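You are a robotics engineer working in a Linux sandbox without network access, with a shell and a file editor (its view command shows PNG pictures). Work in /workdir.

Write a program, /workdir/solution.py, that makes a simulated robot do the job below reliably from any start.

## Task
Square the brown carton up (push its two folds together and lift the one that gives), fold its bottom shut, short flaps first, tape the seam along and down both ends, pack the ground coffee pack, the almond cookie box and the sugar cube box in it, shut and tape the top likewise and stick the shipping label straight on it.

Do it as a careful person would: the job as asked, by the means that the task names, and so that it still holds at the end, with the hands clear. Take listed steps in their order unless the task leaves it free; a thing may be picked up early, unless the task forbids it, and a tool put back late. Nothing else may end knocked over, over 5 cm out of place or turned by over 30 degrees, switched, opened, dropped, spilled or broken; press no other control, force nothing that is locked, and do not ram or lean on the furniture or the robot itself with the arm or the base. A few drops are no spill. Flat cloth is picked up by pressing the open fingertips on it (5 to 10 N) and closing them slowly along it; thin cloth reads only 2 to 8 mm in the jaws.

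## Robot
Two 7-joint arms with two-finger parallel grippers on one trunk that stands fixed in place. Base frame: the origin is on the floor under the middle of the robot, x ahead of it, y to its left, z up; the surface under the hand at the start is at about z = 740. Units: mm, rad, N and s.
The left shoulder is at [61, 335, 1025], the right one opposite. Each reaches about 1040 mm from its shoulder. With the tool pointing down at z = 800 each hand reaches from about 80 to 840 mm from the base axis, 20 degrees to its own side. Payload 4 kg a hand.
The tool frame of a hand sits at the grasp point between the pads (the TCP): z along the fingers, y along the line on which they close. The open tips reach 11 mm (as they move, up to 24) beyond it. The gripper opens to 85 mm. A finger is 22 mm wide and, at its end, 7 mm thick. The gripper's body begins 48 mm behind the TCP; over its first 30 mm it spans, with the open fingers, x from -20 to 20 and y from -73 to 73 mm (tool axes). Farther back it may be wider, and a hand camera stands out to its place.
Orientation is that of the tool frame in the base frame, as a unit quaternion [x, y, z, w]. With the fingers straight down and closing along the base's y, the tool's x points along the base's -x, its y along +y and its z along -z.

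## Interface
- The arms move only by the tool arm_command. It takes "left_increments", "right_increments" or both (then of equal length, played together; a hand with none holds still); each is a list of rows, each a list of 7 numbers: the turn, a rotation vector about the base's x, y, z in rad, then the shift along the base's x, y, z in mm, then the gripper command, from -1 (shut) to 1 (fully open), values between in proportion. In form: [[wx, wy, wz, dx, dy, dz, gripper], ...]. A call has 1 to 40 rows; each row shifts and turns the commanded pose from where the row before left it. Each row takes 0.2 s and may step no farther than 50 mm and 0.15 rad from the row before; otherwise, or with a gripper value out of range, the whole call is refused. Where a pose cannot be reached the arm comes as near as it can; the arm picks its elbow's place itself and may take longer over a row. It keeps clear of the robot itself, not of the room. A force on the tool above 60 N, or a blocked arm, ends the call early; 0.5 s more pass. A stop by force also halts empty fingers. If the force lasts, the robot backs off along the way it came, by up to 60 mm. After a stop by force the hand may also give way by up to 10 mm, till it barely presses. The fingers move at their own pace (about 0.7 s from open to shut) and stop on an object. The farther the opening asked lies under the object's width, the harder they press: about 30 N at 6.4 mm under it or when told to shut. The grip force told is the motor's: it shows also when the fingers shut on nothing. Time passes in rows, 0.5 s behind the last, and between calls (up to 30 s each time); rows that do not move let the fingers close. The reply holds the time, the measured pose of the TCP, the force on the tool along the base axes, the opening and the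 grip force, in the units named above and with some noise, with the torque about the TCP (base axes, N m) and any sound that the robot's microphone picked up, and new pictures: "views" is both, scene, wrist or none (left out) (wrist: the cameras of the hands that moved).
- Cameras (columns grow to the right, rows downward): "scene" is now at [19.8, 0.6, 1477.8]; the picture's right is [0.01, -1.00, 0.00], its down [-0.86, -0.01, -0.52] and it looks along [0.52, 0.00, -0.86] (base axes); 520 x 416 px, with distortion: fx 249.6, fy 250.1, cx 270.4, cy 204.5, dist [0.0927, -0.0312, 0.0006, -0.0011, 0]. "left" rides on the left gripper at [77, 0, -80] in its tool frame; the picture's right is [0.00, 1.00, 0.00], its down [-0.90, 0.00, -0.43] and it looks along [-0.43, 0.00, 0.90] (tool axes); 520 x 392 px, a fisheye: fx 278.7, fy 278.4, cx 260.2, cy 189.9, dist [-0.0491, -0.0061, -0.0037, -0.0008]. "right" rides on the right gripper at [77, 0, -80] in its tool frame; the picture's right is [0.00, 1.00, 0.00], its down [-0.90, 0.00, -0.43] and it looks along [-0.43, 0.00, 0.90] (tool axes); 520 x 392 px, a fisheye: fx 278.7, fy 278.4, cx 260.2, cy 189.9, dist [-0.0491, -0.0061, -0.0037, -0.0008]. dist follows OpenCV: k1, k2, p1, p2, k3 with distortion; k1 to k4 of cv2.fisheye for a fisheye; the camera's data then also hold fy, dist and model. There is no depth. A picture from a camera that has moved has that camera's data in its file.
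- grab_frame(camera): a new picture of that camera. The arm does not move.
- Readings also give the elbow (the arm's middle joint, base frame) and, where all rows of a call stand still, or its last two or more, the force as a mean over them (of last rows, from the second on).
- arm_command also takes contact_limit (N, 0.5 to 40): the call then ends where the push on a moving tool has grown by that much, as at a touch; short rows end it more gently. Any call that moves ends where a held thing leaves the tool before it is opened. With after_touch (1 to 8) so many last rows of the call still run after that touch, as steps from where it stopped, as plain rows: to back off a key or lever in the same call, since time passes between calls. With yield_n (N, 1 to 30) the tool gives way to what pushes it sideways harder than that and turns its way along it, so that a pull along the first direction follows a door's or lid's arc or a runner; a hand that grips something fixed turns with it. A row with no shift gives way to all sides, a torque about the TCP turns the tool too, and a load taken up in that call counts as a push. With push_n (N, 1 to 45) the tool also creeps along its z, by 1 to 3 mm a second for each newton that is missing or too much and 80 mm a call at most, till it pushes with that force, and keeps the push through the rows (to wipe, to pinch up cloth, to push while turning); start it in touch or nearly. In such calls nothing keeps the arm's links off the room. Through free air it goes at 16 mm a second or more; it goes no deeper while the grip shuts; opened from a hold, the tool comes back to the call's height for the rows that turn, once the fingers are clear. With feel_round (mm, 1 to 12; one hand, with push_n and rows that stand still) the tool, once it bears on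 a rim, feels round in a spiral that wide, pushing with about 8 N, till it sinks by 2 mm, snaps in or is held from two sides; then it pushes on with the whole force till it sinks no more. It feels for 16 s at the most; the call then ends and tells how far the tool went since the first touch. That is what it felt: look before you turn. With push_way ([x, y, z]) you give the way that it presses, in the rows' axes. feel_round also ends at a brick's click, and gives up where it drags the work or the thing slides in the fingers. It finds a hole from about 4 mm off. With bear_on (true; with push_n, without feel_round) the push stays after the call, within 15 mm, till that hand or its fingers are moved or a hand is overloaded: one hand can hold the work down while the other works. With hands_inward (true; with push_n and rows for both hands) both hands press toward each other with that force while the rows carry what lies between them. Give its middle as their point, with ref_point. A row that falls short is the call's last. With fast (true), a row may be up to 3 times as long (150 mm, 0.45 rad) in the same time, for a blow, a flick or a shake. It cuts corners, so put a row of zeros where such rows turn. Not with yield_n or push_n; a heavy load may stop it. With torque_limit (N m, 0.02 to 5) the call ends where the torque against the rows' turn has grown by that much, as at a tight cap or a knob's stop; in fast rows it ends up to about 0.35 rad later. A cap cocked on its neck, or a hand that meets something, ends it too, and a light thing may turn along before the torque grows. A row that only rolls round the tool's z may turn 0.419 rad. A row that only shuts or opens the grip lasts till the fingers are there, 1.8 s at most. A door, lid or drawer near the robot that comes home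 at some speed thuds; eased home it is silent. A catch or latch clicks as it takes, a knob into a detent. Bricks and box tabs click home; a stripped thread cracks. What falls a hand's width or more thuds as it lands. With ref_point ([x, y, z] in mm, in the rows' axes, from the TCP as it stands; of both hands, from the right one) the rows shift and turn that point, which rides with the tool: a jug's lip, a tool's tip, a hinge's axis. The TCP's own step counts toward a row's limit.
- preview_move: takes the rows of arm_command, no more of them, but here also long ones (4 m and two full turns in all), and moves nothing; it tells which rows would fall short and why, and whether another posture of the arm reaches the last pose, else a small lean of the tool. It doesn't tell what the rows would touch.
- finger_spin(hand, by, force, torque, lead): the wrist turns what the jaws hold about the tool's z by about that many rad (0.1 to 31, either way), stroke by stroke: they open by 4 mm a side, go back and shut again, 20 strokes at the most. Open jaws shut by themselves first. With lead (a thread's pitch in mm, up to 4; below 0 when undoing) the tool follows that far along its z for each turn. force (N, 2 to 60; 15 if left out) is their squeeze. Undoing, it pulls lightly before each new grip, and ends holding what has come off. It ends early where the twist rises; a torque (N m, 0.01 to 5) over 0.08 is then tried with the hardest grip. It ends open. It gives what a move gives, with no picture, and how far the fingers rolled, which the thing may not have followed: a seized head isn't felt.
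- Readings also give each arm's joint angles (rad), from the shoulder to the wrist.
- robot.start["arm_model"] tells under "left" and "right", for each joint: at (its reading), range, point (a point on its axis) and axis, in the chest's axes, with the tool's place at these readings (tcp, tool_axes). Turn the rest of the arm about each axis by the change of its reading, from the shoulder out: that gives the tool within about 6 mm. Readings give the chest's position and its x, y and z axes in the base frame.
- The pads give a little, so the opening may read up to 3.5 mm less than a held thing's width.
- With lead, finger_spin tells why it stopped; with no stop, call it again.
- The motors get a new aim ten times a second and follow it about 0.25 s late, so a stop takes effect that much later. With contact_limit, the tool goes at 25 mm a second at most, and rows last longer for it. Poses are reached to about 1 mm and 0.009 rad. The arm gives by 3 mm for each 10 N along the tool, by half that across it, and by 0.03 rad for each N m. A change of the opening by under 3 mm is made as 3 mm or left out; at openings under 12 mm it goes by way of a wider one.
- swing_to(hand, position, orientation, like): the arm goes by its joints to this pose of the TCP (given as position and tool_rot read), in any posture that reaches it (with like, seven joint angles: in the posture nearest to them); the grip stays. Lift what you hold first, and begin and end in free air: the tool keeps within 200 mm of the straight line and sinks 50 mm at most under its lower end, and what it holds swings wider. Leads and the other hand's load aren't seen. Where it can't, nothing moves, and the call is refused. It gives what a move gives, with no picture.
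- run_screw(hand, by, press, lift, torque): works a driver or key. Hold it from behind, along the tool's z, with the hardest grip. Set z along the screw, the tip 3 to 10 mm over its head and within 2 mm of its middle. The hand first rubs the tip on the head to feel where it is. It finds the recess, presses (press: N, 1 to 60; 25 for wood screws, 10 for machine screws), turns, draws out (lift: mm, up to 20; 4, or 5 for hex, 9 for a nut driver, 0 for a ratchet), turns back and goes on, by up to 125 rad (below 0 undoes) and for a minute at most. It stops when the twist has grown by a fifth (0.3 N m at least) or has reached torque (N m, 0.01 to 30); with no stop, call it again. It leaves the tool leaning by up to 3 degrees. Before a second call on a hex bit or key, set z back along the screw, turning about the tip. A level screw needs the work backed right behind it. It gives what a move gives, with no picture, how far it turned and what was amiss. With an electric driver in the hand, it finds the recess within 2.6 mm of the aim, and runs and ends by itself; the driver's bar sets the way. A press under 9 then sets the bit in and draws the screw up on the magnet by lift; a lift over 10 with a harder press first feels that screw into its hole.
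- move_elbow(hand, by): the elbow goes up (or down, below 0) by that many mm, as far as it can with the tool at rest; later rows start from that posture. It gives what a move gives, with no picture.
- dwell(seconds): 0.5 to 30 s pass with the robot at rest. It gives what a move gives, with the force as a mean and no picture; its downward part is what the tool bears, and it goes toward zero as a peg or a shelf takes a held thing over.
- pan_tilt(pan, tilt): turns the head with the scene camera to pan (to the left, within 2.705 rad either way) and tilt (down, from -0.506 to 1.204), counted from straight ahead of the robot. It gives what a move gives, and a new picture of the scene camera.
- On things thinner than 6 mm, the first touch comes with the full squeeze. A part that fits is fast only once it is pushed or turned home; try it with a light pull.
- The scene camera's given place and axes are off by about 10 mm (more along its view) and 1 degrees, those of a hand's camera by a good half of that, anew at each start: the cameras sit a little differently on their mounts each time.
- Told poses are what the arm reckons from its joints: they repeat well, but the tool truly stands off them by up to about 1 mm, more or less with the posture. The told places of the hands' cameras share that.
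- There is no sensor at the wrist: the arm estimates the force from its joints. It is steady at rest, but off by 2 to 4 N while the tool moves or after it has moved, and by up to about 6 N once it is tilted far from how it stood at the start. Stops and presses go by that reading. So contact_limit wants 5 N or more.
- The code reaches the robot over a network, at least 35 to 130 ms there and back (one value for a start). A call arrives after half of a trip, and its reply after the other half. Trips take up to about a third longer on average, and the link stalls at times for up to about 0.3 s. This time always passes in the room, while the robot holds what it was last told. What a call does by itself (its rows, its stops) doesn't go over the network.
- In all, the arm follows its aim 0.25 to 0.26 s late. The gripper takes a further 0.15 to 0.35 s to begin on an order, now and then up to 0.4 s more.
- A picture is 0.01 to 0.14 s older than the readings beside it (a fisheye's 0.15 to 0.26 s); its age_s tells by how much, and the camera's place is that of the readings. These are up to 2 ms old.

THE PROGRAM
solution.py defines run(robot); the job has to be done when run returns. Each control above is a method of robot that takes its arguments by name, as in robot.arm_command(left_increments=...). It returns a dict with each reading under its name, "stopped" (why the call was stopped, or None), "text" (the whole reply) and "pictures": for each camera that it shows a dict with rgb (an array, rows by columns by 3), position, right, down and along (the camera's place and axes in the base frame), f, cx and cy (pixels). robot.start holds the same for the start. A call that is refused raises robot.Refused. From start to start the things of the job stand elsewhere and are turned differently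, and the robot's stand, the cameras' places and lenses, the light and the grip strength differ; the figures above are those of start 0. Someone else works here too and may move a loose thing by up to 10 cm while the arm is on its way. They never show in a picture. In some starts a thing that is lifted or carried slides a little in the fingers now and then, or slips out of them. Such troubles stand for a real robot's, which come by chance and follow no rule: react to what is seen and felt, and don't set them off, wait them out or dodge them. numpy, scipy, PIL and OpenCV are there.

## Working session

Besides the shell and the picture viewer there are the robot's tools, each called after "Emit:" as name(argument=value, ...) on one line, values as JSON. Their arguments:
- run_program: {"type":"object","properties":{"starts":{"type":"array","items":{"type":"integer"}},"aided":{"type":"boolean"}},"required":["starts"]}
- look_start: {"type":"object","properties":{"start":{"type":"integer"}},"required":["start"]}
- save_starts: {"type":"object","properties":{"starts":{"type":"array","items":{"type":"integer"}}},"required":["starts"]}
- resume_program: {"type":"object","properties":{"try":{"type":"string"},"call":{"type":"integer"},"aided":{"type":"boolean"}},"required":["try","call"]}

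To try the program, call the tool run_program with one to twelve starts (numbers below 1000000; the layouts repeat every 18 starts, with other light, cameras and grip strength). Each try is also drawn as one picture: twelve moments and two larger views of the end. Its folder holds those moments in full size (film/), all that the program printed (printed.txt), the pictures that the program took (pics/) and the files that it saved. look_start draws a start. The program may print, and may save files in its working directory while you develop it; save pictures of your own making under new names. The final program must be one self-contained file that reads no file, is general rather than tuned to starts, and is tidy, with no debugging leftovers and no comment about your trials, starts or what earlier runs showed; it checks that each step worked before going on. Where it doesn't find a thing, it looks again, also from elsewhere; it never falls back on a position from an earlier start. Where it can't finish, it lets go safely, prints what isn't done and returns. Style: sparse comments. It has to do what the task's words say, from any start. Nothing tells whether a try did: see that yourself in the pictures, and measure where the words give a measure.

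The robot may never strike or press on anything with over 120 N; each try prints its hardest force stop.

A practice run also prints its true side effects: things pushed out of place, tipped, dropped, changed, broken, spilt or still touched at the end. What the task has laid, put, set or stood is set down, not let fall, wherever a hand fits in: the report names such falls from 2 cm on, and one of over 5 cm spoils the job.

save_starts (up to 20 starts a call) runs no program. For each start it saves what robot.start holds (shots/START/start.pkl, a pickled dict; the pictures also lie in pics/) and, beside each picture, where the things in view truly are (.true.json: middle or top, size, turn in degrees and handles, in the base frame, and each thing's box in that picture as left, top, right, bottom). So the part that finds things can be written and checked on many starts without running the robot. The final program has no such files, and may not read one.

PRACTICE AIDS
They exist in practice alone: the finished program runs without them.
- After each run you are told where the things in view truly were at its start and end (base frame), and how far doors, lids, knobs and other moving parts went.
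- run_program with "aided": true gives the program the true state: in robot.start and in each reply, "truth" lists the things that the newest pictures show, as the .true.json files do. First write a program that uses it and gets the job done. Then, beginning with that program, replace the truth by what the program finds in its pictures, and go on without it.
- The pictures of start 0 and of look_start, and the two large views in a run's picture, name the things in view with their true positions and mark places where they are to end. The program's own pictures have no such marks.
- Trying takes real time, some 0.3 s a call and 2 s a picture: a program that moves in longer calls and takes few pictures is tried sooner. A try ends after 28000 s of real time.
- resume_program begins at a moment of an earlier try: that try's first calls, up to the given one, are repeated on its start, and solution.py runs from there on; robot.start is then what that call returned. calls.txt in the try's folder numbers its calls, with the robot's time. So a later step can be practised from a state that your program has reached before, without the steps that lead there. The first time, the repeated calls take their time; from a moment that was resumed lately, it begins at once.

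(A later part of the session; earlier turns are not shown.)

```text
start 3: the program ran to its end; ended at 481 s after 256 calls; force stops 0; side effects: coffee carton back top is still touched; coffee carton front top is still touched; gp gun is still touched; picture: runs/032_start3/film.png
truly, at the start (base frame, mm): brown carton middle [433.0, -181.0, 742.0], turned -92.0 degrees; ground coffee pack middle [281.0, -91.0, 760.0], turned -88.0 degrees; brown carton inside top [389.0, -179.0, 813.0], turned -92.0 degrees; almond cookie box middle [325.0, 45.0, 759.0], turned 88.0 degrees; sugar cube box middle [475.0, -22.0, 755.0], turned 176.0 degrees; shipping label middle [567.0, 22.0, 815.0], turned -91.0 degrees; brown carton back wall middle [429.0, -321.0, 751.0], turned to 178.0 degrees (shut 90.0, open 0.0); brown carton back bottom flap middle [343.0, -318.0, 751.0], turned to 0.0 degrees (shut 90.0, open 0.0); brown carton back top flap middle [516.0, -323.0, 751.0], turned to 0.0 degrees (shut 90.0, open 0.0); label feeder middle [597.0, 22.0, 777.0], turned -91.0 degrees; brown carton left bottom flap middle [352.0, -148.0, 748.0], turned to 0.0 degrees (shut 90.0, open 0.0); brown carton left wall middle [434.0, -151.0, 748.0], turned to 2.0 degrees (shut 90.0, open 0.0); red tape gun middle [419.0, -553.0, 769.0], turned 1.0 degrees; brown carton front bottom flap middle [347.0, -178.0, 742.0], turned to 0.0 degrees (shut 90.0, open 0.0); brown carton front top flap middle [520.0, -183.0, 742.0], turned to 0.0 degrees (shut 90.0, open 0.0); brown carton left top flap middle [516.0, -153.0, 748.0], turned to 0.0 degrees (shut 90.0, open 0.0)
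truly, at the end (base frame, mm): brown carton middle [451.0, -196.0, 792.0], turned 19.0 degrees; sugar cube box middle [506.0, -254.0, 802.0], turned 109.0 degrees; shipping label middle [567.0, 22.0, 815.0], turned -91.0 degrees; brown carton left top flap middle [414.0, -283.0, 839.0], turned to 89.7 degrees (shut 90.0, open 0.0); brown carton front top flap middle [463.0, -230.0, 843.0], turned to 90.0 degrees (shut 90.0, open 0.0); brown carton back top flap middle [492.0, -296.0, 843.0], turned to 89.3 degrees (shut 90.0, open 0.0); brown carton left wall middle [381.0, -297.0, 792.0], turned to 87.4 degrees (shut 90.0, open 0.0); red tape gun middle [404.0, -553.0, 1064.0], turned 1.0 degrees; brown carton back wall middle [504.0, -330.0, 792.0], turned to 92.6 degrees (shut 90.0, open 0.0); brown carton right top flap middle [540.0, -243.0, 839.0], turned to 89.7 degrees (shut 90.0, open 0.0); brown carton right wall middle [574.0, -230.0, 792.0], turned to 87.4 degrees (shut 90.0, open 0.0); label feeder middle [597.0, 22.0, 777.0], turned -91.0 degrees; carton leaflet middle [794.0, -332.0, 873.0], turned -77.0 degrees
truly, parts that move: brown carton back wall turns from 90 (shut) to 0 (open) degrees: 178 at the start, 50.8 to 178 on the way, 92.6 at the end; brown carton back bottom flap turns from 90 (shut) to 0 (open) degrees: 0 at the start, -35.6 to 90.3 on the way, 90 at the end; brown carton back top flap turns from 90 (shut) to 0 (open) degrees: 0 at the start, -74.5 to 89.3 on the way, 89.3 at the end; brown carton left bottom flap turns from 90 (shut) to 0 (open) degrees: 0 at the start, 0 to 118.5 on the way, 89.7 at the end; brown carton left wall turns from 90 (shut) to 0 (open) degrees: 2 at the start, 2 to 129.2 on the way, 87.4 at the end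; brown carton front bottom flap turns from 90 (shut) to 0 (open) degrees: 0 at the start, -44.9 to 90.3 on the way, 90 at the end; brown carton front top flap turns from 90 (shut) to 0 (open) degrees: 0 at the start, -77.7 to 90 on the way, 90 at the end; brown carton left top flap turns from 90 (shut) to 0 (open) degrees: 0 at the start, 0 to 107.1 on the way, 89.7 at the end
Stopped: an arm can't change its posture. Not done: taping the top, labelling.

start 5: the program ran to its end; ended at 195 s after 110 calls; force stops 0; side effects: coffee carton right bottom is still touched; coffee carton front bottom is still touched; gp gun is still touched; picture: runs/032_start5/film.png
truly, at the start (base frame, mm): brown carton middle [567.0, -167.0, 742.0], turned -59.0 degrees; ground coffee pack middle [494.0, 28.0, 760.0], turned 9.0 degrees; brown carton inside top [529.0, -190.0, 813.0], turned -59.0 degrees; almond cookie box middle [498.0, 162.0, 759.0], turned 93.0 degrees; sugar cube box middle [614.0, 103.0, 755.0], turned -106.0 degrees; shipping label middle [706.0, 77.0, 815.0], turned -94.0 degrees; brown carton back bottom flap middle [566.0, -331.0, 751.0], turned to 0.0 degrees (shut 90.0, open 0.0); brown carton front bottom flap middle [494.0, -212.0, 742.0], turned to 0.0 degrees (shut 90.0, open 0.0); brown carton back wall middle [640.0, -286.0, 751.0], turned to 178.0 degrees (shut 90.0, open 0.0); brown carton left bottom flap middle [481.0, -184.0, 748.0], turned to 0.0 degrees (shut 90.0, open 0.0); brown carton left wall middle [552.0, -141.0, 748.0], turned to 2.0 degrees (shut 90.0, open 0.0); brown carton back top flap middle [714.0, -241.0, 751.0], turned to 0.0 degrees (shut 90.0, open 0.0); brown carton front top flap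 middle [641.0, -122.0, 742.0], turned to 0.0 degrees (shut 90.0, open 0.0); brown carton left top flap middle [622.0, -98.0, 748.0], turned to 0.0 degrees (shut 90.0, open 0.0); red tape gun middle [603.0, -508.0, 769.0], turned -4.0 degrees; label feeder middle [736.0, 75.0, 777.0], turned -94.0 degrees
truly, at the end (base frame, mm): brown carton middle [507.0, -204.0, 861.0], turned -165.0 degrees; ground coffee pack middle [494.0, 28.0, 760.0], turned 9.0 degrees; brown carton inside top [525.0, -274.0, 905.0], turned -165.0 degrees; almond cookie box middle [498.0, 162.0, 759.0], turned 93.0 degrees; sugar cube box middle [614.0, 103.0, 755.0], turned -106.0 degrees; shipping label middle [706.0, 77.0, 815.0], turned -94.0 degrees; brown carton front bottom flap middle [509.0, -210.0, 947.0], turned to 10.0 degrees (shut 90.0, open 0.0); brown carton right bottom flap middle [453.0, -294.0, 926.0], turned to 58.9 degrees (shut 90.0, open 0.0); red tape gun middle [620.0, -235.0, 1068.0], turned 13.0 degrees; brown carton left bottom flap middle [586.0, -256.0, 903.0], turned to 97.5 degrees (shut 90.0, open 0.0); brown carton right wall middle [424.0, -300.0, 861.0], turned to 87.2 degrees (shut 90.0, open 0.0); brown carton back bottom flap middle [538.0, -349.0, 946.0], turned to -7.2 degrees (shut 90.0, open 0.0); brown carton back wall middle [537.0, -344.0, 860.0], turned to 92.8 degrees (shut 90.0, open 0.0); brown carton left wall middle [620.0, -248.0, 861.0], turned to 87.2 degrees (shut 90.0, open 0.0); brown carton front top flap middle [506.0, -200.0, 775.0], turned to -5.5 degrees (shut 90.0, open 0.0); brown carton right top flap middle [424.0, -300.0, 778.0], turned to 0.2 degrees (shut 90.0, open 0.0)
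truly, parts that move: brown carton back bottom flap turns from 90 (shut) to 0 (open) degrees: 0 at the start, -47.1 to 0 on the way, -7.2 at the end; brown carton front bottom flap turns from 90 (shut) to 0 (open) degrees: 0 at the start, -32.1 to 11 on the way, 10 at the end; brown carton back wall turns from 90 (shut) to 0 (open) degrees: 178 at the start, 51.4 to 178 on the way, 92.8 at the end; brown carton left bottom flap turns from 90 (shut) to 0 (open) degrees: 0 at the start, 0 to 116.4 on the way, 97.5 at the end; brown carton left wall turns from 90 (shut) to 0 (open) degrees: 2 at the start, 2 to 128.6 on the way, 87.2 at the end; brown carton back top flap turns from 90 (shut) to 0 (open) degrees: 0 at the start, -4 to 5.4 on the way, -0.4 at the end; brown carton front top flap turns from 90 (shut) to 0 (open) degrees: 0 at the start, -5.5 to 4.5 on the way, -5.5 at the end; brown carton left top flap turns from 90 (shut) to 0 (open) degrees: 0 at the start, 0 to 0 on the way, 0 at the end
Stopped: a pose is out of reach. Not done: taping the bottom, turning the carton over, opening the top, packing, folding the top, taping the top, labelling.

start 6: the program ran to its end; ended at 574 s after 304 calls; force stops 0; side effects: none; picture: runs/032_start6/film.png
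truly, at the start (base frame, mm): brown carton middle [496.0, -160.0, 742.0], turned -92.0 degrees; ground coffee pack middle [489.0, 13.0, 760.0], turned 170.0 degrees; brown carton inside top [451.0, -159.0, 813.0], turned -92.0 degrees; almond cookie box middle [454.0, 139.0, 759.0], turned -95.0 degrees; sugar cube box middle [775.0, -126.0, 755.0], turned 72.0 degrees; shipping label middle [662.0, 91.0, 815.0], turned -123.0 degrees; brown carton back wall middle [491.0, -300.0, 751.0], turned to 178.0 degrees (shut 90.0, open 0.0); brown carton back bottom flap middle [405.0, -297.0, 751.0], turned to 0.0 degrees (shut 90.0, open 0.0); brown carton back top flap middle [577.0, -303.0, 751.0], turned to 0.0 degrees (shut 90.0, open 0.0); red tape gun middle [586.0, -496.0, 769.0], turned 10.0 degrees; brown carton front bottom flap middle [410.0, -157.0, 742.0], turned to 0.0 degrees (shut 90.0, open 0.0); brown carton left wall middle [497.0, -130.0, 748.0], turned to 2.0 degrees (shut 90.0, open 0.0); brown carton front top flap middle [582.0, -163.0, 742.0], turned to 0.0 degrees (shut 90.0, open 0.0); brown carton left bottom flap middle [414.0, -127.0, 748.0], turned to 0.0 degrees (shut 90.0, open 0.0); brown carton left top flap middle [579.0, -133.0, 748.0], turned to 0.0 degrees (shut 90.0, open 0.0); label feeder middle [687.0, 74.0, 777.0], turned -123.0 degrees
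truly, at the end (base frame, mm): brown carton middle [493.0, -150.0, 792.0], turned 17.0 degrees; shipping label middle [502.0, -185.0, 845.0], turned -73.0 degrees; red tape gun middle [547.0, -502.0, 769.0], turned 10.0 degrees; brown carton back top flap middle [531.0, -252.0, 843.0], turned to 90.0 degrees (shut 90.0, open 0.0); brown carton left top flap middle [453.0, -236.0, 839.0], turned to 89.9 degrees (shut 90.0, open 0.0); brown carton back wall middle [541.0, -286.0, 792.0], turned to 92.6 degrees (shut 90.0, open 0.0); brown carton left wall middle [420.0, -248.0, 792.0], turned to 87.4 degrees (shut 90.0, open 0.0); brown carton front top flap middle [504.0, -185.0, 843.0], turned to 90.2 degrees (shut 90.0, open 0.0); brown carton right top flap middle [581.0, -200.0, 839.0], turned to 89.9 degrees (shut 90.0, open 0.0); red napkin middle [752.0, 321.0, 748.0], its own corners [[722.0, 448.0, 741.0], [791.0, 266.0, 754.0], [769.0, 368.0, 755.0], [880.0, 315.0, 749.0]], 36% lying open; brown carton right wall middle [615.0, -189.0, 792.0], turned to 87.4 degrees (shut 90.0, open 0.0)
truly, parts that move: brown carton back wall turns from 90 (shut) to 0 (open) degrees: 178 at the start, 50.8 to 178 on the way, 92.6 at the end; brown carton back bottom flap turns from 90 (shut) to 0 (open) degrees: 0 at the start, -39 to 90.3 on the way, 90 at the end; brown carton back top flap turns from 90 (shut) to 0 (open) degrees: 0 at the start, -78 to 90.3 on the way, 90 at the end; brown carton front bottom flap turns from 90 (shut) to 0 (open) degrees: 0 at the start, -42.6 to 90.3 on the way, 90 at the end; brown carton left wall turns from 90 (shut) to 0 (open) degrees: 2 at the start, 2 to 129.2 on the way, 87.4 at the end; brown carton front top flap turns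 from 90 (shut) to 0 (open) degrees: 0 at the start, -75.6 to 90.3 on the way, 90.2 at the end; brown carton left bottom flap turns from 90 (shut) to 0 (open) degrees: 0 at the start, 0 to 113 on the way, 89.7 at the end; brown carton left top flap turns from 90 (shut) to 0 (open) degrees: 0 at the start, 0 to 107.9 on the way, 89.9 at the end

start 8: the program ran to its end; ended at 375 s after 209 calls; force stops 0; side effects: sugar cube box was let fall 4 cm into its place; picture: runs/032_start8/film.png
truly, at the start (base frame, mm): brown carton middle [636.0, -215.0, 742.0], turned -79.0 degrees; ground coffee pack middle [421.0, 8.0, 760.0], turned -88.0 degrees; brown carton inside top [592.0, -224.0, 813.0], turned -79.0 degrees; almond cookie box middle [393.0, -197.0, 759.0], turned 33.0 degrees; sugar cube box middle [568.0, 13.0, 755.0], turned -75.0 degrees; shipping label middle [706.0, -26.0, 815.0], turned -90.0 degrees; label feeder middle [736.0, -26.0, 777.0], turned -90.0 degrees; red napkin middle [702.0, 221.0, 748.0], its own corners [[672.0, 348.0, 741.0], [741.0, 166.0, 754.0], [719.0, 268.0, 755.0], [830.0, 215.0, 749.0]], 36% lying open; brown carton back bottom flap middle [578.0, -369.0, 751.0], turned to 0.0 degrees (shut 90.0, open 0.0); brown carton front bottom flap middle [551.0, -232.0, 742.0], turned to 0.0 degrees (shut 90.0, open 0.0); brown carton left bottom flap middle [549.0, -201.0, 748.0], turned to 0.0 degrees (shut 90.0, open 0.0); brown carton left wall middle [630.0, -186.0, 748.0], turned to 2.0 degrees (shut 90.0, open 0.0); brown carton back wall middle [663.0, -352.0, 751.0], turned to 178.0 degrees (shut 90.0, open 0.0); brown carton left top flap middle [711.0, -170.0, 748.0], turned to 0.0 degrees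 (shut 90.0, open 0.0); red tape gun middle [531.0, -554.0, 769.0], turned 3.0 degrees; brown carton front top flap middle [721.0, -199.0, 742.0], turned to 0.0 degrees (shut 90.0, open 0.0)
truly, at the end (base frame, mm): brown carton middle [446.0, -206.0, 792.0], turned 16.0 degrees; ground coffee pack middle [507.0, -262.0, 767.0], turned -74.0 degrees; brown carton inside top [465.0, -275.0, 748.0], turned 16.0 degrees; almond cookie box middle [427.0, -286.0, 766.0], turned -73.0 degrees; sugar cube box middle [511.0, 7.0, 755.0], turned -76.0 degrees; shipping label middle [706.0, -26.0, 815.0], turned -90.0 degrees; brown carton front top flap middle [440.0, -184.0, 870.0], turned to -39.8 degrees (shut 90.0, open 0.0); label feeder middle [736.0, -26.0, 777.0], turned -90.0 degrees; brown carton right top flap middle [566.0, -246.0, 875.0], turned to 0.1 degrees (shut 90.0, open 0.0); brown carton right wall middle [566.0, -246.0, 792.0], turned to 87.3 degrees (shut 90.0, open 0.0); brown carton front bottom flap middle [456.0, -240.0, 742.0], turned to 90.1 degrees (shut 90.0, open 0.0); brown carton right bottom flap middle [533.0, -257.0, 746.0], turned to 89.8 degrees (shut 90.0, open 0.0); red napkin middle [702.0, 221.0, 748.0], its own corners [[672.0, 348.0, 741.0], [741.0, 166.0, 754.0], [719.0, 268.0, 755.0], [830.0, 215.0, 749.0]], 36% lying open; brown carton left top flap middle [370.0, -302.0, 875.0], turned to 0.0 degrees (shut 90.0, open 0.0); brown carton back bottom flap middle [481.0, -308.0, 742.0], turned to 90.0 degrees (shut 90.0, open 0.0); brown carton left wall middle [370.0, -302.0, 792.0], turned to 87.3 degrees (shut 90.0, open 0.0)
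truly, parts that move: brown carton back bottom flap turns from 90 (shut) to 0 (open) degrees: 0 at the start, -34.6 to 90.3 on the way, 90 at the end; brown carton front bottom flap turns from 90 (shut) to 0 (open) degrees: 0 at the start, -45.9 to 90.3 on the way, 90.1 at the end; brown carton left bottom flap turns from 90 (shut) to 0 (open) degrees: 0 at the start, 0 to 112.7 on the way, 89.8 at the end; brown carton left wall turns from 90 (shut) to 0 (open) degrees: 2 at the start, 2 to 128.2 on the way, 87.3 at the end; brown carton back wall turns from 90 (shut) to 0 (open) degrees: 178 at the start, 51.8 to 178 on the way, 92.7 at the end; brown carton left top flap turns from 90 (shut) to 0 (open) degrees: 0 at the start, 0 to 0 on the way, 0 at the end; brown carton front top flap turns from 90 (shut) to 0 (open) degrees: 0 at the start, -77.4 to 15.8 on the way, -39.8 at the end; brown carton back top flap turns from 90 (shut) to 0 (open) degrees: 0 at the start, -73.2 to 6 on the way, -37.3 at the end
Stopped: the held thing slipped out. Not done: packing, folding the top, taping the top, labelling.

start 10: the program ran to its end; ended at 100 s after 62 calls; force stops 0; side effects: none; picture: runs/032_start10/film.png
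truly, at the start (base frame, mm): brown carton middle [522.0, -122.0, 742.0], turned -4.0 degrees; ground coffee pack middle [367.0, 84.0, 760.0], turned 14.0 degrees; brown carton inside top [519.0, -167.0, 813.0], turned -4.0 degrees; almond cookie box middle [379.0, 203.0, 759.0], turned 20.0 degrees; sugar cube box middle [504.0, 125.0, 755.0], turned -86.0 degrees; shipping label middle [664.0, 119.0, 815.0], turned -97.0 degrees; brown carton left wall middle [492.0, -120.0, 748.0], turned to 2.0 degrees (shut 90.0, open 0.0); brown carton left bottom flap middle [487.0, -202.0, 748.0], turned to 0.0 degrees (shut 90.0, open 0.0); brown carton front bottom flap middle [517.0, -208.0, 742.0], turned to 0.0 degrees (shut 90.0, open 0.0); brown carton left top flap middle [497.0, -38.0, 748.0], turned to 0.0 degrees (shut 90.0, open 0.0); brown carton front top flap middle [528.0, -36.0, 742.0], turned to 0.0 degrees (shut 90.0, open 0.0); label feeder middle [694.0, 116.0, 777.0], turned -97.0 degrees; brown carton back wall middle [662.0, -131.0, 751.0], turned to 178.0 degrees (shut 90.0, open 0.0); brown carton back bottom flap middle [656.0, -217.0, 751.0], turned to 0.0 degrees (shut 90.0, open 0.0); red tape gun middle [484.0, -420.0, 769.0], turned 26.0 degrees; brown carton back top flap middle [667.0, -45.0, 751.0], turned to 0.0 degrees (shut 90.0, open 0.0)
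truly, at the end (base frame, mm): brown carton middle [555.0, -45.0, 742.0], turned -88.0 degrees; ground coffee pack middle [367.0, 84.0, 760.0], turned 14.0 degrees; brown carton inside top [510.0, -47.0, 813.0], turned -88.0 degrees; almond cookie box middle [379.0, 203.0, 759.0], turned 20.0 degrees; sugar cube box middle [504.0, 125.0, 755.0], turned -86.0 degrees; shipping label middle [664.0, 119.0, 815.0], turned -97.0 degrees; brown carton left wall middle [554.0, -15.0, 748.0], turned to 2.0 degrees (shut 90.0, open 0.0); brown carton back wall middle [560.0, -185.0, 751.0], turned to 178.0 degrees (shut 90.0, open 0.0); brown carton back bottom flap middle [474.0, -188.0, 751.0], turned to -0.5 degrees (shut 90.0, open 0.0); brown carton left bottom flap middle [471.0, -18.0, 748.0], turned to -0.1 degrees (shut 90.0, open 0.0); brown carton left top flap middle [636.0, -12.0, 748.0], turned to 0.1 degrees (shut 90.0, open 0.0); brown carton back top flap middle [647.0, -181.0, 750.0], turned to 0.3 degrees (shut 90.0, open 0.0); brown carton front bottom flap middle [468.0, -49.0, 742.0], turned to 0.6 degrees (shut 90.0, open 0.0); brown carton front top flap middle [641.0, -42.0, 742.0], turned to 0.1 degrees (shut 90.0, open 0.0); label feeder middle [694.0, 116.0, 777.0], turned -97.0 degrees; red tape gun middle [484.0, -420.0, 769.0], turned 26.0 degrees
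truly, parts that move: brown carton left wall turns from 90 (shut) to 0 (open) degrees: 2 at the start, 2 to 2 on the way, 2 at the end; brown carton left bottom flap turns from 90 (shut) to 0 (open) degrees: 0 at the start, -0.1 to 0 on the way, -0.1 at the end; brown carton front bottom flap turns from 90 (shut) to 0 (open) degrees: 0 at the start, 0 to 0.6 on the way, 0.6 at the end; brown carton left top flap turns from 90 (shut) to 0 (open) degrees: 0 at the start, -0.9 to 0.5 on the way, 0.1 at the end; brown carton front top flap turns from 90 (shut) to 0 (open) degrees: 0 at the start, 0 to 1 on the way, 0.1 at the end; brown carton back wall turns from 90 (shut) to 0 (open) degrees: 178 at the start, 178 to 178 on the way, 178 at the end; brown carton back bottom flap turns from 90 (shut) to 0 (open) degrees: 0 at the start, -1.3 to 0.6 on the way, -0.5 at the end; brown carton back top flap turns from 90 (shut) to 0 (open) degrees: 0 at the start, 0 to 0.3 on the way, 0.3 at the end
Stopped: the hands don't hold the carton. Not done: standing it bottom up, folding the bottom, taping the bottom, turning the carton over, opening the top, packing, folding the top, taping the top, labelling.

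start 12: the program ran to its end; ended at 596 s after 328 calls; force stops 0; side effects: gp label is still touched; picture: runs/032_start12/film.png
truly, at the start (base frame, mm): brown carton middle [567.0, -254.0, 742.0], turned -89.0 degrees; ground coffee pack middle [437.0, -29.0, 760.0], turned 3.0 degrees; brown carton inside top [523.0, -255.0, 813.0], turned -89.0 degrees; almond cookie box middle [452.0, 82.0, 759.0], turned 110.0 degrees; sugar cube box middle [578.0, -66.0, 755.0], turned -154.0 degrees; shipping label middle [688.0, -61.0, 815.0], turned -90.0 degrees; brown carton back bottom flap middle [484.0, -395.0, 751.0], turned to 0.0 degrees (shut 90.0, open 0.0); brown carton back wall middle [570.0, -393.0, 751.0], turned to 178.0 degrees (shut 90.0, open 0.0); brown carton front bottom flap middle [481.0, -255.0, 742.0], turned to 0.0 degrees (shut 90.0, open 0.0); brown carton left bottom flap middle [484.0, -225.0, 748.0], turned to 0.0 degrees (shut 90.0, open 0.0); brown carton back top flap middle [657.0, -391.0, 751.0], turned to 0.0 degrees (shut 90.0, open 0.0); brown carton left wall middle [567.0, -223.0, 748.0], turned to 2.0 degrees (shut 90.0, open 0.0); brown carton front top flap middle [654.0, -252.0, 742.0], turned to 0.0 degrees (shut 90.0, open 0.0); brown carton left top flap middle [649.0, -222.0, 748.0], turned to 0.0 degrees (shut 90.0, open 0.0); red tape gun middle [511.0, -591.0, 769.0], turned 1.0 degrees; carton leaflet middle [824.0, -424.0, 873.0], turned -88.0 degrees
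truly, at the end (base frame, mm): brown carton middle [425.0, -151.0, 792.0], turned 23.0 degrees; shipping label middle [664.0, -49.0, 1057.0], turned -95.0 degrees; red tape gun middle [474.0, -591.0, 769.0], turned 1.0 degrees; brown carton right top flap middle [517.0, -192.0, 839.0], turned to 89.9 degrees (shut 90.0, open 0.0); brown carton back top flap middle [472.0, -249.0, 843.0], turned to 90.2 degrees (shut 90.0, open 0.0); label feeder middle [718.0, -61.0, 777.0], turned -90.0 degrees; brown carton right wall middle [549.0, -177.0, 792.0], turned to 87.5 degrees (shut 90.0, open 0.0); brown carton front top flap middle [439.0, -184.0, 843.0], turned to 90.3 degrees (shut 90.0, open 0.0); brown carton left top flap middle [394.0, -241.0, 839.0], turned to 89.9 degrees (shut 90.0, open 0.0); brown carton back wall middle [486.0, -282.0, 792.0], turned to 92.5 degrees (shut 90.0, open 0.0); brown carton left wall middle [362.0, -256.0, 792.0], turned to 87.5 degrees (shut 90.0, open 0.0); red napkin middle [703.0, 221.0, 748.0], its own corners [[672.0, 348.0, 741.0], [741.0, 166.0, 754.0], [719.0, 268.0, 755.0], [830.0, 215.0, 749.0]], 36% lying open; carton leaflet middle [824.0, -424.0, 873.0], turned -88.0 degrees
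truly, parts that move: brown carton back bottom flap turns from 90 (shut) to 0 (open) degrees: 0 at the start, -36.2 to 90.3 on the way, 90 at the end; brown carton back wall turns from 90 (shut) to 0 (open) degrees: 178 at the start, 50.8 to 178 on the way, 92.5 at the end; brown carton front bottom flap turns from 90 (shut) to 0 (open) degrees: 0 at the start, -44 to 90.3 on the way, 90 at the end; brown carton left bottom flap turns from 90 (shut) to 0 (open) degrees: 0 at the start, 0 to 110.5 on the way, 89.7 at the end; brown carton back top flap turns from 90 (shut) to 0 (open) degrees: 0 at the start, -80 to 90.3 on the way, 90.2 at the end; brown carton left wall turns from 90 (shut) to 0 (open) degrees: 2 at the start, 2 to 129.2 on the way, 87.5 at the end; brown carton front top flap turns from 90 (shut) to 0 (open) degrees: 0 at the start, -75.5 to 90.3 on the way, 90.3 at the end; brown carton left top flap turns from 90 (shut) to 0 (open) degrees: 0 at the start, 0 to 106.9 on the way, 89.9 at the end
Stopped: an arm can't change its posture. Not done: labelling.

start 13: the program ran to its end; ended at 552 s after 310 calls; force stops 0; side effects: none; picture: runs/032_start13/film.png
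truly, at the start (base frame, mm): brown carton middle [560.0, -85.0, 742.0], turned -119.0 degrees; ground coffee pack middle [378.0, 87.0, 760.0], turned 165.0 degrees; brown carton inside top [521.0, -63.0, 813.0], turned -119.0 degrees; almond cookie box middle [497.0, 228.0, 759.0], turned -81.0 degrees; sugar cube box middle [352.0, 195.0, 755.0], turned 153.0 degrees; shipping label middle [628.0, 152.0, 815.0], turned -128.0 degrees; brown carton back wall middle [492.0, -207.0, 751.0], turned to 178.0 degrees (shut 90.0, open 0.0); brown carton left wall middle [575.0, -59.0, 748.0], turned to 2.0 degrees (shut 90.0, open 0.0); brown carton back bottom flap middle [417.0, -165.0, 751.0], turned to 0.0 degrees (shut 90.0, open 0.0); brown carton back top flap middle [567.0, -249.0, 751.0], turned to 0.0 degrees (shut 90.0, open 0.0); brown carton front bottom flap middle [485.0, -43.0, 742.0], turned to 0.0 degrees (shut 90.0, open 0.0); brown carton left bottom flap middle [503.0, -18.0, 748.0], turned to 0.0 degrees (shut 90.0, open 0.0); brown carton front top flap middle [635.0, -127.0, 742.0], turned to 0.0 degrees (shut 90.0, open 0.0); brown carton left top flap middle [647.0, -99.0, 748.0], turned to 0.0 degrees (shut 90.0, open 0.0); label feeder middle [652.0, 134.0, 777.0], turned -128.0 degrees; red napkin middle [652.0, 371.0, 748.0], its own corners [[622.0, 498.0, 741.0], [691.0, 316.0, 754.0], [669.0, 418.0, 755.0], [780.0, 365.0, 749.0]], 36% lying open
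truly, at the end (base frame, mm): brown carton middle [454.0, -130.0, 792.0], turned 16.0 degrees; shipping label middle [463.0, -162.0, 845.0], turned -73.0 degrees; red tape gun middle [498.0, -450.0, 769.0], turned 13.0 degrees; brown carton back top flap middle [489.0, -232.0, 843.0], turned to 90.1 degrees (shut 90.0, open 0.0); brown carton back wall middle [499.0, -266.0, 792.0], turned to 92.6 degrees (shut 90.0, open 0.0); brown carton left top flap middle [413.0, -215.0, 839.0], turned to 89.9 degrees (shut 90.0, open 0.0); red napkin middle [652.0, 370.0, 747.0], its own corners [[622.0, 498.0, 741.0], [693.0, 309.0, 757.0], [669.0, 418.0, 755.0], [780.0, 365.0, 749.0]], 37% lying open; brown carton left wall middle [379.0, -226.0, 792.0], turned to 87.4 degrees (shut 90.0, open 0.0); brown carton right top flap middle [541.0, -181.0, 839.0], turned to 89.9 degrees (shut 90.0, open 0.0); brown carton front top flap middle [464.0, -164.0, 843.0], turned to 90.2 degrees (shut 90.0, open 0.0); label feeder middle [652.0, 134.0, 777.0], turned -128.0 degrees; brown carton right wall middle [575.0, -170.0, 792.0], turned to 87.4 degrees (shut 90.0, open 0.0)
truly, parts that move: brown carton back wall turns from 90 (shut) to 0 (open) degrees: 178 at the start, 51 to 178 on the way, 92.6 at the end; brown carton left wall turns from 90 (shut) to 0 (open) degrees: 2 at the start, 2 to 129 on the way, 87.4 at the end; brown carton back bottom flap turns from 90 (shut) to 0 (open) degrees: 0 at the start, -28.8 to 90.3 on the way, 90 at the end; brown carton back top flap turns from 90 (shut) to 0 (open) degrees: 0 at the start, -78.6 to 90.3 on the way, 90.1 at the end; brown carton front bottom flap turns from 90 (shut) to 0 (open) degrees: 0 at the start, -50.2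 to 90.3 on the way, 90 at the end; brown carton left bottom flap turns from 90 (shut) to 0 (open) degrees: 0 at the start, 0 to 112.1 on the way, 89.7 at the end; brown carton front top flap turns from 90 (shut) to 0 (open) degrees: 0 at the start, -76.8 to 90.3 on the way, 90.2 at the end; brown carton left top flap turns from 90 (shut) to 0 (open) degrees: 0 at the start, 0 to 108.4 on the way, 89.9 at the end

start 15: the program ran to its end; ended at 577 s after 325 calls; force stops 0; side effects: none; picture: runs/032_start15/film.png
truly, at the start (base frame, mm): brown carton middle [429.0, -149.0, 742.0], turned -76.0 degrees; ground coffee pack middle [433.0, 23.0, 760.0], turned -11.0 degrees; brown carton inside top [386.0, -159.0, 813.0], turned -76.0 degrees; almond cookie box middle [487.0, 151.0, 759.0], turned -131.0 degrees; sugar cube box middle [725.0, -33.0, 755.0], turned -152.0 degrees; shipping label middle [697.0, 102.0, 815.0], turned -77.0 degrees; label feeder middle [726.0, 109.0, 777.0], turned -77.0 degrees; brown carton back wall middle [462.0, -285.0, 751.0], turned to 178.0 degrees (shut 90.0, open 0.0); brown carton back bottom flap middle [378.0, -305.0, 751.0], turned to 0.0 degrees (shut 90.0, open 0.0); brown carton back top flap middle [546.0, -265.0, 751.0], turned to 0.0 degrees (shut 90.0, open 0.0); brown carton left top flap middle [502.0, -100.0, 748.0], turned to 0.0 degrees (shut 90.0, open 0.0); red tape gun middle [514.0, -463.0, 769.0], turned 6.0 degrees; red napkin middle [702.0, 321.0, 748.0], its own corners [[672.0, 448.0, 741.0], [741.0, 266.0, 754.0], [719.0, 368.0, 755.0], [830.0, 315.0, 749.0]], 36% lying open; brown carton front top flap middle [513.0, -129.0, 742.0], turned to 0.0 degrees (shut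 90.0, open 0.0); brown carton left wall middle [422.0, -120.0, 748.0], turned to 2.0 degrees (shut 90.0, open 0.0); brown carton front bottom flap middle [345.0, -169.0, 742.0], turned to 0.0 degrees (shut 90.0, open 0.0)
truly, at the end (base frame, mm): brown carton middle [462.0, -173.0, 792.0], turned 13.0 degrees; shipping label middle [468.0, -204.0, 845.0], turned -75.0 degrees; red tape gun middle [510.0, -463.0, 769.0], turned 6.0 degrees; brown carton back top flap middle [493.0, -276.0, 843.0], turned to 89.8 degrees (shut 90.0, open 0.0); brown carton left top flap middle [417.0, -256.0, 839.0], turned to 89.7 degrees (shut 90.0, open 0.0); brown carton back wall middle [501.0, -311.0, 792.0], turned to 92.7 degrees (shut 90.0, open 0.0); brown carton left wall middle [383.0, -266.0, 792.0], turned to 87.3 degrees (shut 90.0, open 0.0); brown carton right top flap middle [546.0, -228.0, 839.0], turned to 89.7 degrees (shut 90.0, open 0.0); brown carton front top flap middle [470.0, -208.0, 843.0], turned to 90.0 degrees (shut 90.0, open 0.0); red napkin middle [702.0, 321.0, 748.0], its own corners [[672.0, 448.0, 741.0], [741.0, 266.0, 754.0], [719.0, 368.0, 755.0], [830.0, 315.0, 749.0]], 36% lying open; brown carton right wall middle [581.0, -218.0, 792.0], turned to 87.3 degrees (shut 90.0, open 0.0)
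truly, parts that move: brown carton back wall turns from 90 (shut) to 0 (open) degrees: 178 at the start, 51.2 to 178 on the way, 92.7 at the end; brown carton back bottom flap turns from 90 (shut) to 0 (open) degrees: 0 at the start, -34.8 to 90.3 on the way, 90 at the end; brown carton back top flap turns from 90 (shut) to 0 (open) degrees: 0 at the start, -74.8 to 90 on the way, 89.8 at the end; brown carton left top flap turns from 90 (shut) to 0 (open) degrees: 0 at the start, 0 to 107.8 on the way, 89.7 at the end; brown carton front top flap turns from 90 (shut) to 0 (open) degrees: 0 at the start, -78.5 to 90.1 on the way, 90 at the end; brown carton left wall turns from 90 (shut) to 0 (open) degrees: 2 at the start, 2 to 128.8 on the way, 87.3 at the end; brown carton front bottom flap turns from 90 (shut) to 0 (open) degrees: 0 at the start, -46.2 to 90.3 on the way, 90 at the end; brown carton right wall turns from 90 (shut) to 0 (open) degrees: 2 at the start, 2 to 110.4 on the way, 87.3 at the end
```

```bash
cd /workdir; for s in 0 1 3 12; do echo "--- $s"; grep -v "^        q" runs/032_start$s/log.txt | grep -B${N:-7} FAILED | sed -e 's/ \(bb\|bt\|fb\|ft\|lb\|lt\|rb\|rt\)=-\?[01]\b//g' | cut -c1-190; done; grep -h "gun droop" runs/032_start{1,2,6,12,13,15}/log.txt | awk '{printf "%s ",$3}'
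```

```text
--- 0
#143 carry:1115 t=259 |l 436,-77,1030 F0,-0,-2 w60 |r 521,-345,1030 F0,-0,-2 w60
#144 carry:1115 t=260 |l 434,-77,920 F1,-1,-2 w60 |r 521,-344,920 F0,1,-1 w60
#145 carry:1116 t=262 |l 443,-99,859 F1,-1,-1 w60 |r 514,-322,859 F1,-1,-1 w60
#146 carry:1119 t=266 |l 453,-123,859 F-7,23,5 w62 |r 508,-303,860 F5,-25,-1 w58
   squeeze 24.6 at -6
#147 carry:1126 t=272 |l 465,-37,985 F1,-2,-2 w61 |r 474,-222,984 F-1,-1,-1 w59 STOP row 26 (right hand): the held thing left the tool; the commanded pose is now the measured one
#148 carry:1126 t=278 |l 451,-146,968 F-0,-0,4 w60 |r 488,-298,926 F0,2,-1 w59 STOP row 24 (left hand): the force on the tool passed its limit at 80 N (the readings are from after the stop);
FAILED a hand ran into something | run:1419 flip:1144 carry:1126 both:444 play:434
--- 1
#288 label:1382 t=554 |l 411,-189,867 F-1,-1,1 w0 |r 510,-256,957 F1,0,0 w0
   T label down c=459,-175,792 yaw=15.0 tilt=90 bt=90 bw=93 ft=90 lt=90 lw=87 rt=90 rw=87 label@-2,38,115,0,15
#290 label:1384 t=556 |l 411,-189,867 F0,-0,-0 w0 |r 496,-209,902 F1,-0,-0 w0
#291 label:1385 t=558 |l 411,-189,867 F0,-1,-1 w0 |r 496,-209,872 F1,0,3 w0 STOP row 9 (right hand): touch
#292 label:1386 t=560 |l 410,-188,869 F2,-1,-1 w16 |r 497,-209,872 F1,0,2 w0
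#293 label:1387 t=562 |l 393,-193,869 F1,-1,-1 w16 |r 497,-209,872 F1,0,2 w0
   SHORT left hand : row 4 (row 4: joint 5 at its end (1 is at the shoulder); short by 4.0 mm and 0.0 rad)
FAILED a pose is out of reach | run:1419 label:1387 shift:447 go:441 play:436
--- 3
#248 fetch_gun:1205 t=477 |l 432,-280,853 F-2,1,16 w88 |r 358,-571,770 F1,-0,1 w22
#249 fetch_gun:1206 t=480 |l 432,-280,853 F-2,1,16 w88 |r 357,-571,1040 F1,1,-5 w22
   gun droop 35.5 grip [-54.7 -17.6  -6.4]
   posture right 0.07 -> 0.38 [-0.87  1.   -1.2   1.   -0.12  1.59 -1.08]
#251 tape:1242 t=481 |l 432,-280,853 F-2,1,16 w88 |r 357,-571,1090 F0,0,-6 w22
   REFUSED
   REFUSED
FAILED an arm can't change its posture | run:1419 <lambda>:1405 tape:1242 travel:501 swing:479
--- 12
#319 label:1374 t=590 |l 639,-27,820 F2,-2,0 w0 |r 451,-499,1060 F0,-0,1 w85
#320 label:1375 t=592 |l 638,-27,838 F2,-2,-3 w0 |r 451,-499,1060 F0,-0,0 w85
#321 label:1376 t=594 |l 618,-28,943 F3,-3,-2 w0 |r 451,-499,1060 F0,1,0 w85
   posture left -1.00 -> 0.15 [1.11 0.48 0.   2.16 2.69 0.48 1.83]
#323 label:1378 t=595 |l 618,-27,1090 F3,-1,-2 w0 |r 451,-499,1060 F-0,0,0 w85
   REFUSED
   REFUSED
FAILED an arm can't change its posture | run:1419 label:1378 travel:501 swing:479
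6.8 21.5 21.2 6.4 34.2 34.4 4.3 4.3 4.1 36.2 36.2 36.4 35.7 35.3 35.3 36.1 35.5 35.4 34.7 34.9 33.9 35.6 35.7 35.6 1.1 1.9 1.7 1.0 0.9 0.5 2.0 4.1 3.8 7.1 7.0 7.3 
```

```bash
cd /workdir && tail -3 runs/032_start3/calls.txt | cut -c1-500; tail -7 runs/032_start12/calls.txt | cut -c1-300; grep -c REFUSED runs/032_start*/log.txt | tr '\n' ' '; grep -B1 -A1 "posture" runs/032_start3/log.txt | tail -4 | cut -c1-200; sed -n '/^#14[3-8]/,+1p' runs/032_start0/log.txt | grep "^        q" | cut -c1-150; grep "box off\|T shut, bottom" runs/032_start0/log.txt | tail -3
```

```text
252 480.9 s grab_frame
253 480.9 s grab_frame
254 481.0 s grab_frame
320 591.6 s arm_command
321 593.5 s arm_command
322 593.6 s grab_frame
323 595.3 s arm_command
324 595.6 s grab_frame
325 595.7 s grab_frame
326 595.8 s grab_frame
runs/032_start0/log.txt:0 runs/032_start1/log.txt:1 runs/032_start10/log.txt:0 runs/032_start12/log.txt:2 runs/032_start13/log.txt:0 runs/032_start15/log.txt:1 runs/032_start2/log.txt:1 runs/032_start3/log.txt:2 runs/032_start5/log.txt:0 runs/032_start6/log.txt:0 runs/032_start8/log.txt:0 --
   REFUSED
FAILED an arm can't change its posture | run:1419 <lambda>:1405 tape:1242 travel:501 swing:479
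   T failed c=451,-196,792 yaw=19.0 tilt=90 bt=89 bw=93 ft=90 lt=90 lw=87 rt=90 rw=87
        q -0.09,0.40,-0.88,1.90,-0.38,0.33,-2.21 e218,352,1414 g0 | -0.79,0.87,-0.89,1.15,-0.09,1.66,-1.23 e279,-561,1300 g0
        q -0.04,0.66,-0.88,2.06,-0.35,-0.04,-2.08 e313,347,1361 g0 | -0.80,1.00,-0.86,1.29,0.00,1.44,-1.15 e300,-589,1255 g0
        q 0.06,0.83,-0.82,2.04,-0.34,-0.20,-2.03 e367,319,1312 g0 | -0.78,1.06,-0.82,1.41,0.01,1.26,-1.11 e314,-592,1234 g0
        q 0.15,0.82,-0.76,1.97,-0.39,-0.15,-2.03 e363,291,1315 g9 | -0.77,1.04,-0.84,1.47,0.01,1.20,-1.15 e313,-586,1243 g0
        q -0.39,1.11,-0.80,2.02,1.58,-0.88,-1.71 e405,478,1216 g1 | -1.12,1.68,-1.53,1.74,0.11,1.00,0.02 e231,-713,985 g0
        q 0.20,0.58,-0.67,1.84,2.39,-0.17,-1.75 e286,292,1378 g0 | -0.95,1.53,-1.87,1.53,0.82,1.54,1.11 e295,-679,1046 g0
   box off by [ 5.7 -4.5] -1.0
   T shut, bottom up c=456,-142,861 yaw=-162.0 tilt=90 bb=90 bw=93 fb=90 ft=1 lb=90 lw=87 rb=90 rt=1 rw=87
   box off by [0.9 2.9] 0.0
```

```bash
cd /workdir && echo "--- 10"; grep -v "^        q" runs/032_start10/log.txt | sed -n '/== 1/,/== 2/p' | sed -e 's/ \(bb\|bt\|fb\|ft\|lb\|lt\|rb\|rt\)=-\?[01]\b//g' | grep -v "try " | cut -c1-150 | head -24; echo "--- 5";  grep -v "^        q" runs/032_start5/log.txt | sed -n '/== 3/,$p' | sed -e 's/ \(bt\|ft\|lt\|rt\)=-\?[0-9]\b//g; s/ \(bw\|lw\|rw\)=[0-9]*//g' | cut -c1-130 | sed -n '4,34p'
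```

```text
--- 10
== 1 squaring the carton  call 9 t=11 
#10 slide:1054 t=16 |l 531,-62,875 F-0,0,1 w0 |r 653,-193,875 F1,1,-0 w0
#14 slide:1057 t=17 |l 531,-61,789 F0,-0,2 w0 |r 653,-192,789 F1,1,1 w0
#15 slide:1058 t=19 |l 531,-61,774 F-1,2,9 w0 |r 654,-192,776 F-2,0,9 w0
#16 slide:1059 t=24 |l 613,-59,775 F-2,3,10 w0 |r 496,-194,776 F5,-3,11 w0
#17 slide:1060 t=26 |l 612,-61,875 F1,1,-2 w0 |r 490,-193,874 F1,1,-0 w0
#21 square:1078 t=32 |l 552,63,848 F1,0,1 w50 |r 551,-317,848 F1,1,0 w50
#25 square:1081 t=33 |l 552,62,826 F0,0,1 w50 |r 552,-316,824 F2,2,0 w50
#26 square:1082 t=36 |l 553,62,771 F-1,-1,3 w50 |r 552,-317,771 F1,0,4 w51 STOP row 8 (right hand): touch
#27 square:1084 t=37 |l 553,62,861 F0,-1,0 w50 |r 552,-317,860 F1,0,0 w50
#28 square:1078 t=40 |l 551,62,848 F1,-1,2 w50 |r 551,-316,848 F1,2,2 w50
#32 square:1081 t=41 |l 552,62,826 F0,-1,1 w50 |r 552,-317,825 F1,1,0 w50
#33 square:1082 t=44 |l 553,62,770 F1,-0,1 w50 |r 552,-317,770 F0,1,2 w51 STOP row 8 (right hand): touch
#34 square:1084 t=45 |l 552,62,860 F1,-0,-0 w50 |r 552,-317,860 F0,0,-0 w50
#35 square:1078 t=48 |l 551,62,849 F1,0,2 w50 |r 552,-317,848 F0,0,-0 w50
#39 square:1081 t=49 |l 553,62,826 F-0,-0,2 w50 |r 552,-316,826 F0,0,1 w50
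#40 square:1082 t=52 |l 552,62,764 F0,0,2 w50 |r 552,-317,768 F-1,1,10 w51
#41 square:1082 t=53 |l 553,61,764 F1,0,1 w50 |r 552,-316,768 F-1,1,2 w51 STOP row 4 (left hand): touch
#42 square:1089 t=61 |l 551,-26,950 F-1,2,-1 w50 |r 552,-350,990 F-1,1,1 w50
   T open c=554,-97,917 yaw=-83.0 tilt=48 bw=178 lw=2
#44 square:1091 t=64 |l 552,-23,947 F-0,3,-3 w50 |r 553,-76,973 F0,-1,6 w50
#45 square:1092 t=66 |l 551,-26,950 F-1,2,2 w50 |r 552,-114,949 F-0,1,-0 w50
   T taken c=554,-107,901 yaw=-87.0 tilt=43 bw=178 lw=2
#47 square:1094 t=68 |l 551,33,981 F0,0,1 w50 |r 553,-151,922 F0,2,-0 w50 heard=thud
--- 5
#62 spread:1152 t=122 |l 505,-100,979 F1,-7,1 w30 |r 555,-300,978 F-2,6,2 w30
   T spread c=510,-122,861 yaw=-166.0 tilt=90 bb=-47 fb=-32 lb=-0 rb=1
#64 spread:1154 t=123 |l 511,-122,1064 F-2,-1,-1 w30 |r 549,-279,1065 F1,-1,1 w30
   posture right 0.15 -> 0.31 [-0.59  0.55 -1.5   1.39  0.66  1.52 -0.58]
#65 spread:1155 t=124 |l 512,-122,1064 F-2,-0,-0 w30 |r 549,-279,1065 F1,-1,1 w30
#66 spread:1155 t=127 |l 430,69,1064 F-0,-1,0 w85 |r 550,-279,1065 F1,-1,1 w30
#67 spread:1155 t=130 |l 431,69,1064 F1,-2,-0 w85 |r 496,-209,1123 F-1,-2,-1 w85
#68 spread:1155 t=134 |l 431,69,1064 F1,-1,0 w85 |r 497,-209,1124 F-1,-0,-0 w85
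#69 spread:1155 t=135 |l 431,69,1064 F1,-1,0 w85 |r 497,-209,1123 F-2,-1,0 w85
   T open, bottom up c=514,-125,861 yaw=-166.0 tilt=90 bb=-22 fb=-14 lb=-0 rb=1
   box off by [2.4 5.6] 0.0
#72 shut:1168 t=138 |l 402,-226,1026 F-1,0,1 w0 |r 660,-164,1026 F0,-1,1 w0
#73 shut:1169 t=139 |l 402,-226,978 F1,-2,1 w0 |r 661,-163,977 F0,-2,1 w0
#74 shut:1170 t=144 |l 478,-207,920 F0,0,4 w0 |r 585,-183,920 F-1,0,6 w0
   T short c=510,-127,861 yaw=-168.0 tilt=90 bb=-22 fb=-14 lb=114 rb=107
#76 shut:1174 t=147 |l 500,-67,956 F-0,-1,0 w60 |r 541,-232,969 F-1,-1,1 w85
#77 shut:1175 t=149 |l 500,-67,956 F-0,-1,-0 w60 |r 543,-232,902 F3,-1,7 w86
   T pressed c=504,-125,861 yaw=-170.0 tilt=90 bb=-21 fb=-14 lb=116 rb=74
#79 shut:1177 t=152 |l 524,-160,932 F-3,4,5 w61 |r 542,-234,900 F2,-4,4 w86
   T long 1 c=509,-183,861 yaw=-168.0 tilt=90 bb=-21 fb=11 lb=115 rb=76
#81 shut:1179 t=155 |l 522,-157,928 F-3,7,-0 w61 |r 567,-329,965 F4,-10,19 w62
#82 shut:1180 t=156 |l 523,-161,929 F-0,-1,1 w60 |r 551,-273,975 F0,-2,2 w60 STOP row 5 (right hand): the held thing left the tool
#83 shut:1180 t=159 |l 523,-160,929 F0,1,0 w60 |r 541,-229,940 F-1,-3,16 w60
   T long 2 c=510,-187,861 yaw=-167.0 tilt=90 bb=-6 fb=3 lb=79 rb=59
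#85 shut:1183 t=162 |l 474,-167,1013 F1,0,1 w85 |r 583,-399,1042 F-0,-0,1 w60
#86 shut:1184 t=164 |l 483,-206,982 F0,-0,-1 w85 |r 583,-399,1042 F0,-0,0 w60
#87 shut:1186 t=167 |l 483,-209,934 F-1,-2,28 w85 |r 583,-399,1042 F-0,-0,1 w60
#88 shut:1187 t=168 |l 483,-210,934 F-2,-2,26 w85 |r 583,-399,1042 F-0,-0,1 w60
   T span 26.8 c=509,-187,861 yaw=-167.0 tilt=90 bb=-7 fb=5 lb=73 rb=59
   T shut, bottom up c=509,-187,861 yaw=-167.0 tilt=90 bb=-7 fb=5 lb=73 rb=59
   box off by [-21.1 -58.9] -1.0
```

```bash
cd /workdir && grep -v "^        q" runs/032_start8/log.txt | tail -12 | cut -c1-175; grep -h squeeze runs/032_start*/log.txt runs/024*/log.txt | awk '{printf "%s@%s ",$2,$4}'; echo; python3 - <<'EOF'
import json
for l in open('/workdir/runs/032_start10/seen.jsonl'):
    d=json.loads(l)
    if 'flat' in d['tag']: t=d['truth'].get('brown carton'); print(d['call'],d['cam'],t and (t['centre'],t['yaw']),end='; ')
print()
# things moved by someone else
import glob,numpy as np
for r in sorted(glob.glob('/workdir/runs/03[2]_start*')+glob.glob('/workdir/runs/024_start*')):
    last={}
    for l in open(r+'/seen.jsonl'):
        d=json.loads(l)
        for n,t in d['truth'].items():
            if n in('red tape gun','ground coffee pack','almond cookie box','sugar cube box','label feeder','brown carton'):
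                if n in last and n!='brown carton' and abs(t['centre'][2]-last[n]['centre'][2])<2 and t['centre'][2]<780 and np.hypot(*(np.subtract(t['centre'],last[n]['centre'])[:2]))>25 and last[n]['centre'][2]<780 and d['tag'].startswith(('find','closer')): print(r[-11:],d['call'],d['tag'],n,last[n]['centre'][:2],t['centre'][:2],last[n]['yaw'],t['yaw'])
                last[n]=t
EOF
grep -h "box off by" runs/032_start*/log.txt | tr -d '[]' | awk '{d=sqrt($4*$4+$5*$5); if (d>14) printf "(%s %s %s) ",$4,$5,$6}'
```

```text
   T open c=446,-206,792 yaw=16.0 tilt=90 bb=90 bt=-37 bw=93 fb=90 ft=-40 lb=90 lt=0 lw=87 rt=0 rw=87 coffee@43,1,27,0,0 cookie@-40,0,26,1,0
   box off by [0. 0.] 0.0
#199 pick:1327 t=366 |l 451,379,1060 F0,-0,-0 w85 |r 568,13,852 F0,-1,-1 w73
#201 pick:1327 t=369 |l 451,380,1060 F-0,0,-0 w85 |r 506,10,853 F-0,-2,-2 w73
#203 pick:1330 t=370 |l 451,380,1060 F0,0,-0 w85 |r 507,9,802 F0,-0,-0 w73
#204 pick:1331 t=372 |l 451,380,1060 F-0,0,-0 w85 |r 508,9,768 F-0,1,-1 w73
#205 pick:1331 t=374 |l 451,380,1060 F-0,0,-0 w85 |r 508,9,768 F-0,0,-1 w55
#206 pick:1332 t=375 |l 450,380,1060 F-0,0,-0 w85 |r 508,9,903 F0,-1,-0 w47 STOP row 5 (right hand): the held thing left the tool; the commanded pose is now the measured one
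FAILED the held thing slipped out | run:1419 pack:1350 pick:1332 go:441 play:430
   T failed c=446,-206,792 yaw=16.0 tilt=90 bb=90 fb=90 ft=-40 lb=90 lt=0 rb=90 rt=0 rw=87
   T failed c=446,-206,792 yaw=16.0 tilt=90 bb=90 fb=90 ft=-40 lt=0 lw=87 rb=90 rt=0 rw=87
   T failed c=446,-206,792 yaw=16.0 tilt=90 bb=90 fb=90 ft=-40 lt=0 lw=87 rb=90 rt=0 rw=87
12.9@-6 24.6@-6 9.4@-6 23.0@-6 -0.1@-6 0.5@-10 0.4@-14 7.5@-6 23.8@-6 9.5@-6 23.7@-6 10.3@-6 22.5@-6 12.8@-6 24.3@-6 9.7@-6 24.0@-6 9.1@-6 8.8@-6 21.4@-6 8.3@-6 22.7@-6 11.1@-6 23.4@-6 10.5@-6 22.3@-6 7.8@-6 20.3@-6 
11 left None; 12 right None; 13 scene None; 18 left None; 19 right None; 20 scene None; 22 left None; 23 right None; 24 scene None; 29 left None; 30 right None; 31 scene None; 36 left None; 37 right None; 38 scene None; 
032_start12 19 find ground coffee pack ground coffee pack [437.0, -29.0] [408.0, -28.0] 3.0 3.0
032_start12 231 find sugar cube box sugar cube box [380.0, -21.0] [396.0, 5.0] 110.0 110.0
032_start15 203 find sugar cube box sugar cube box [725.0, -33.0] [701.0, -48.0] -152.0 -151.0
/032_start2 212 find sugar cube box sugar cube box [431.0, 173.0] [403.0, 172.0] -70.0 -68.0
/032_start3 209 find sugar cube box sugar cube box [475.0, -22.0] [446.0, -22.0] 176.0 176.0
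/032_start6 189 find sugar cube box sugar cube box [775.0, -126.0] [722.0, -126.0] 72.0 69.0
(-1. -23.5 0.3) (0.5 -24.6 0.1) (-21.1 -58.9 -1.0) (-1.3 -25.8 0.0) 
```

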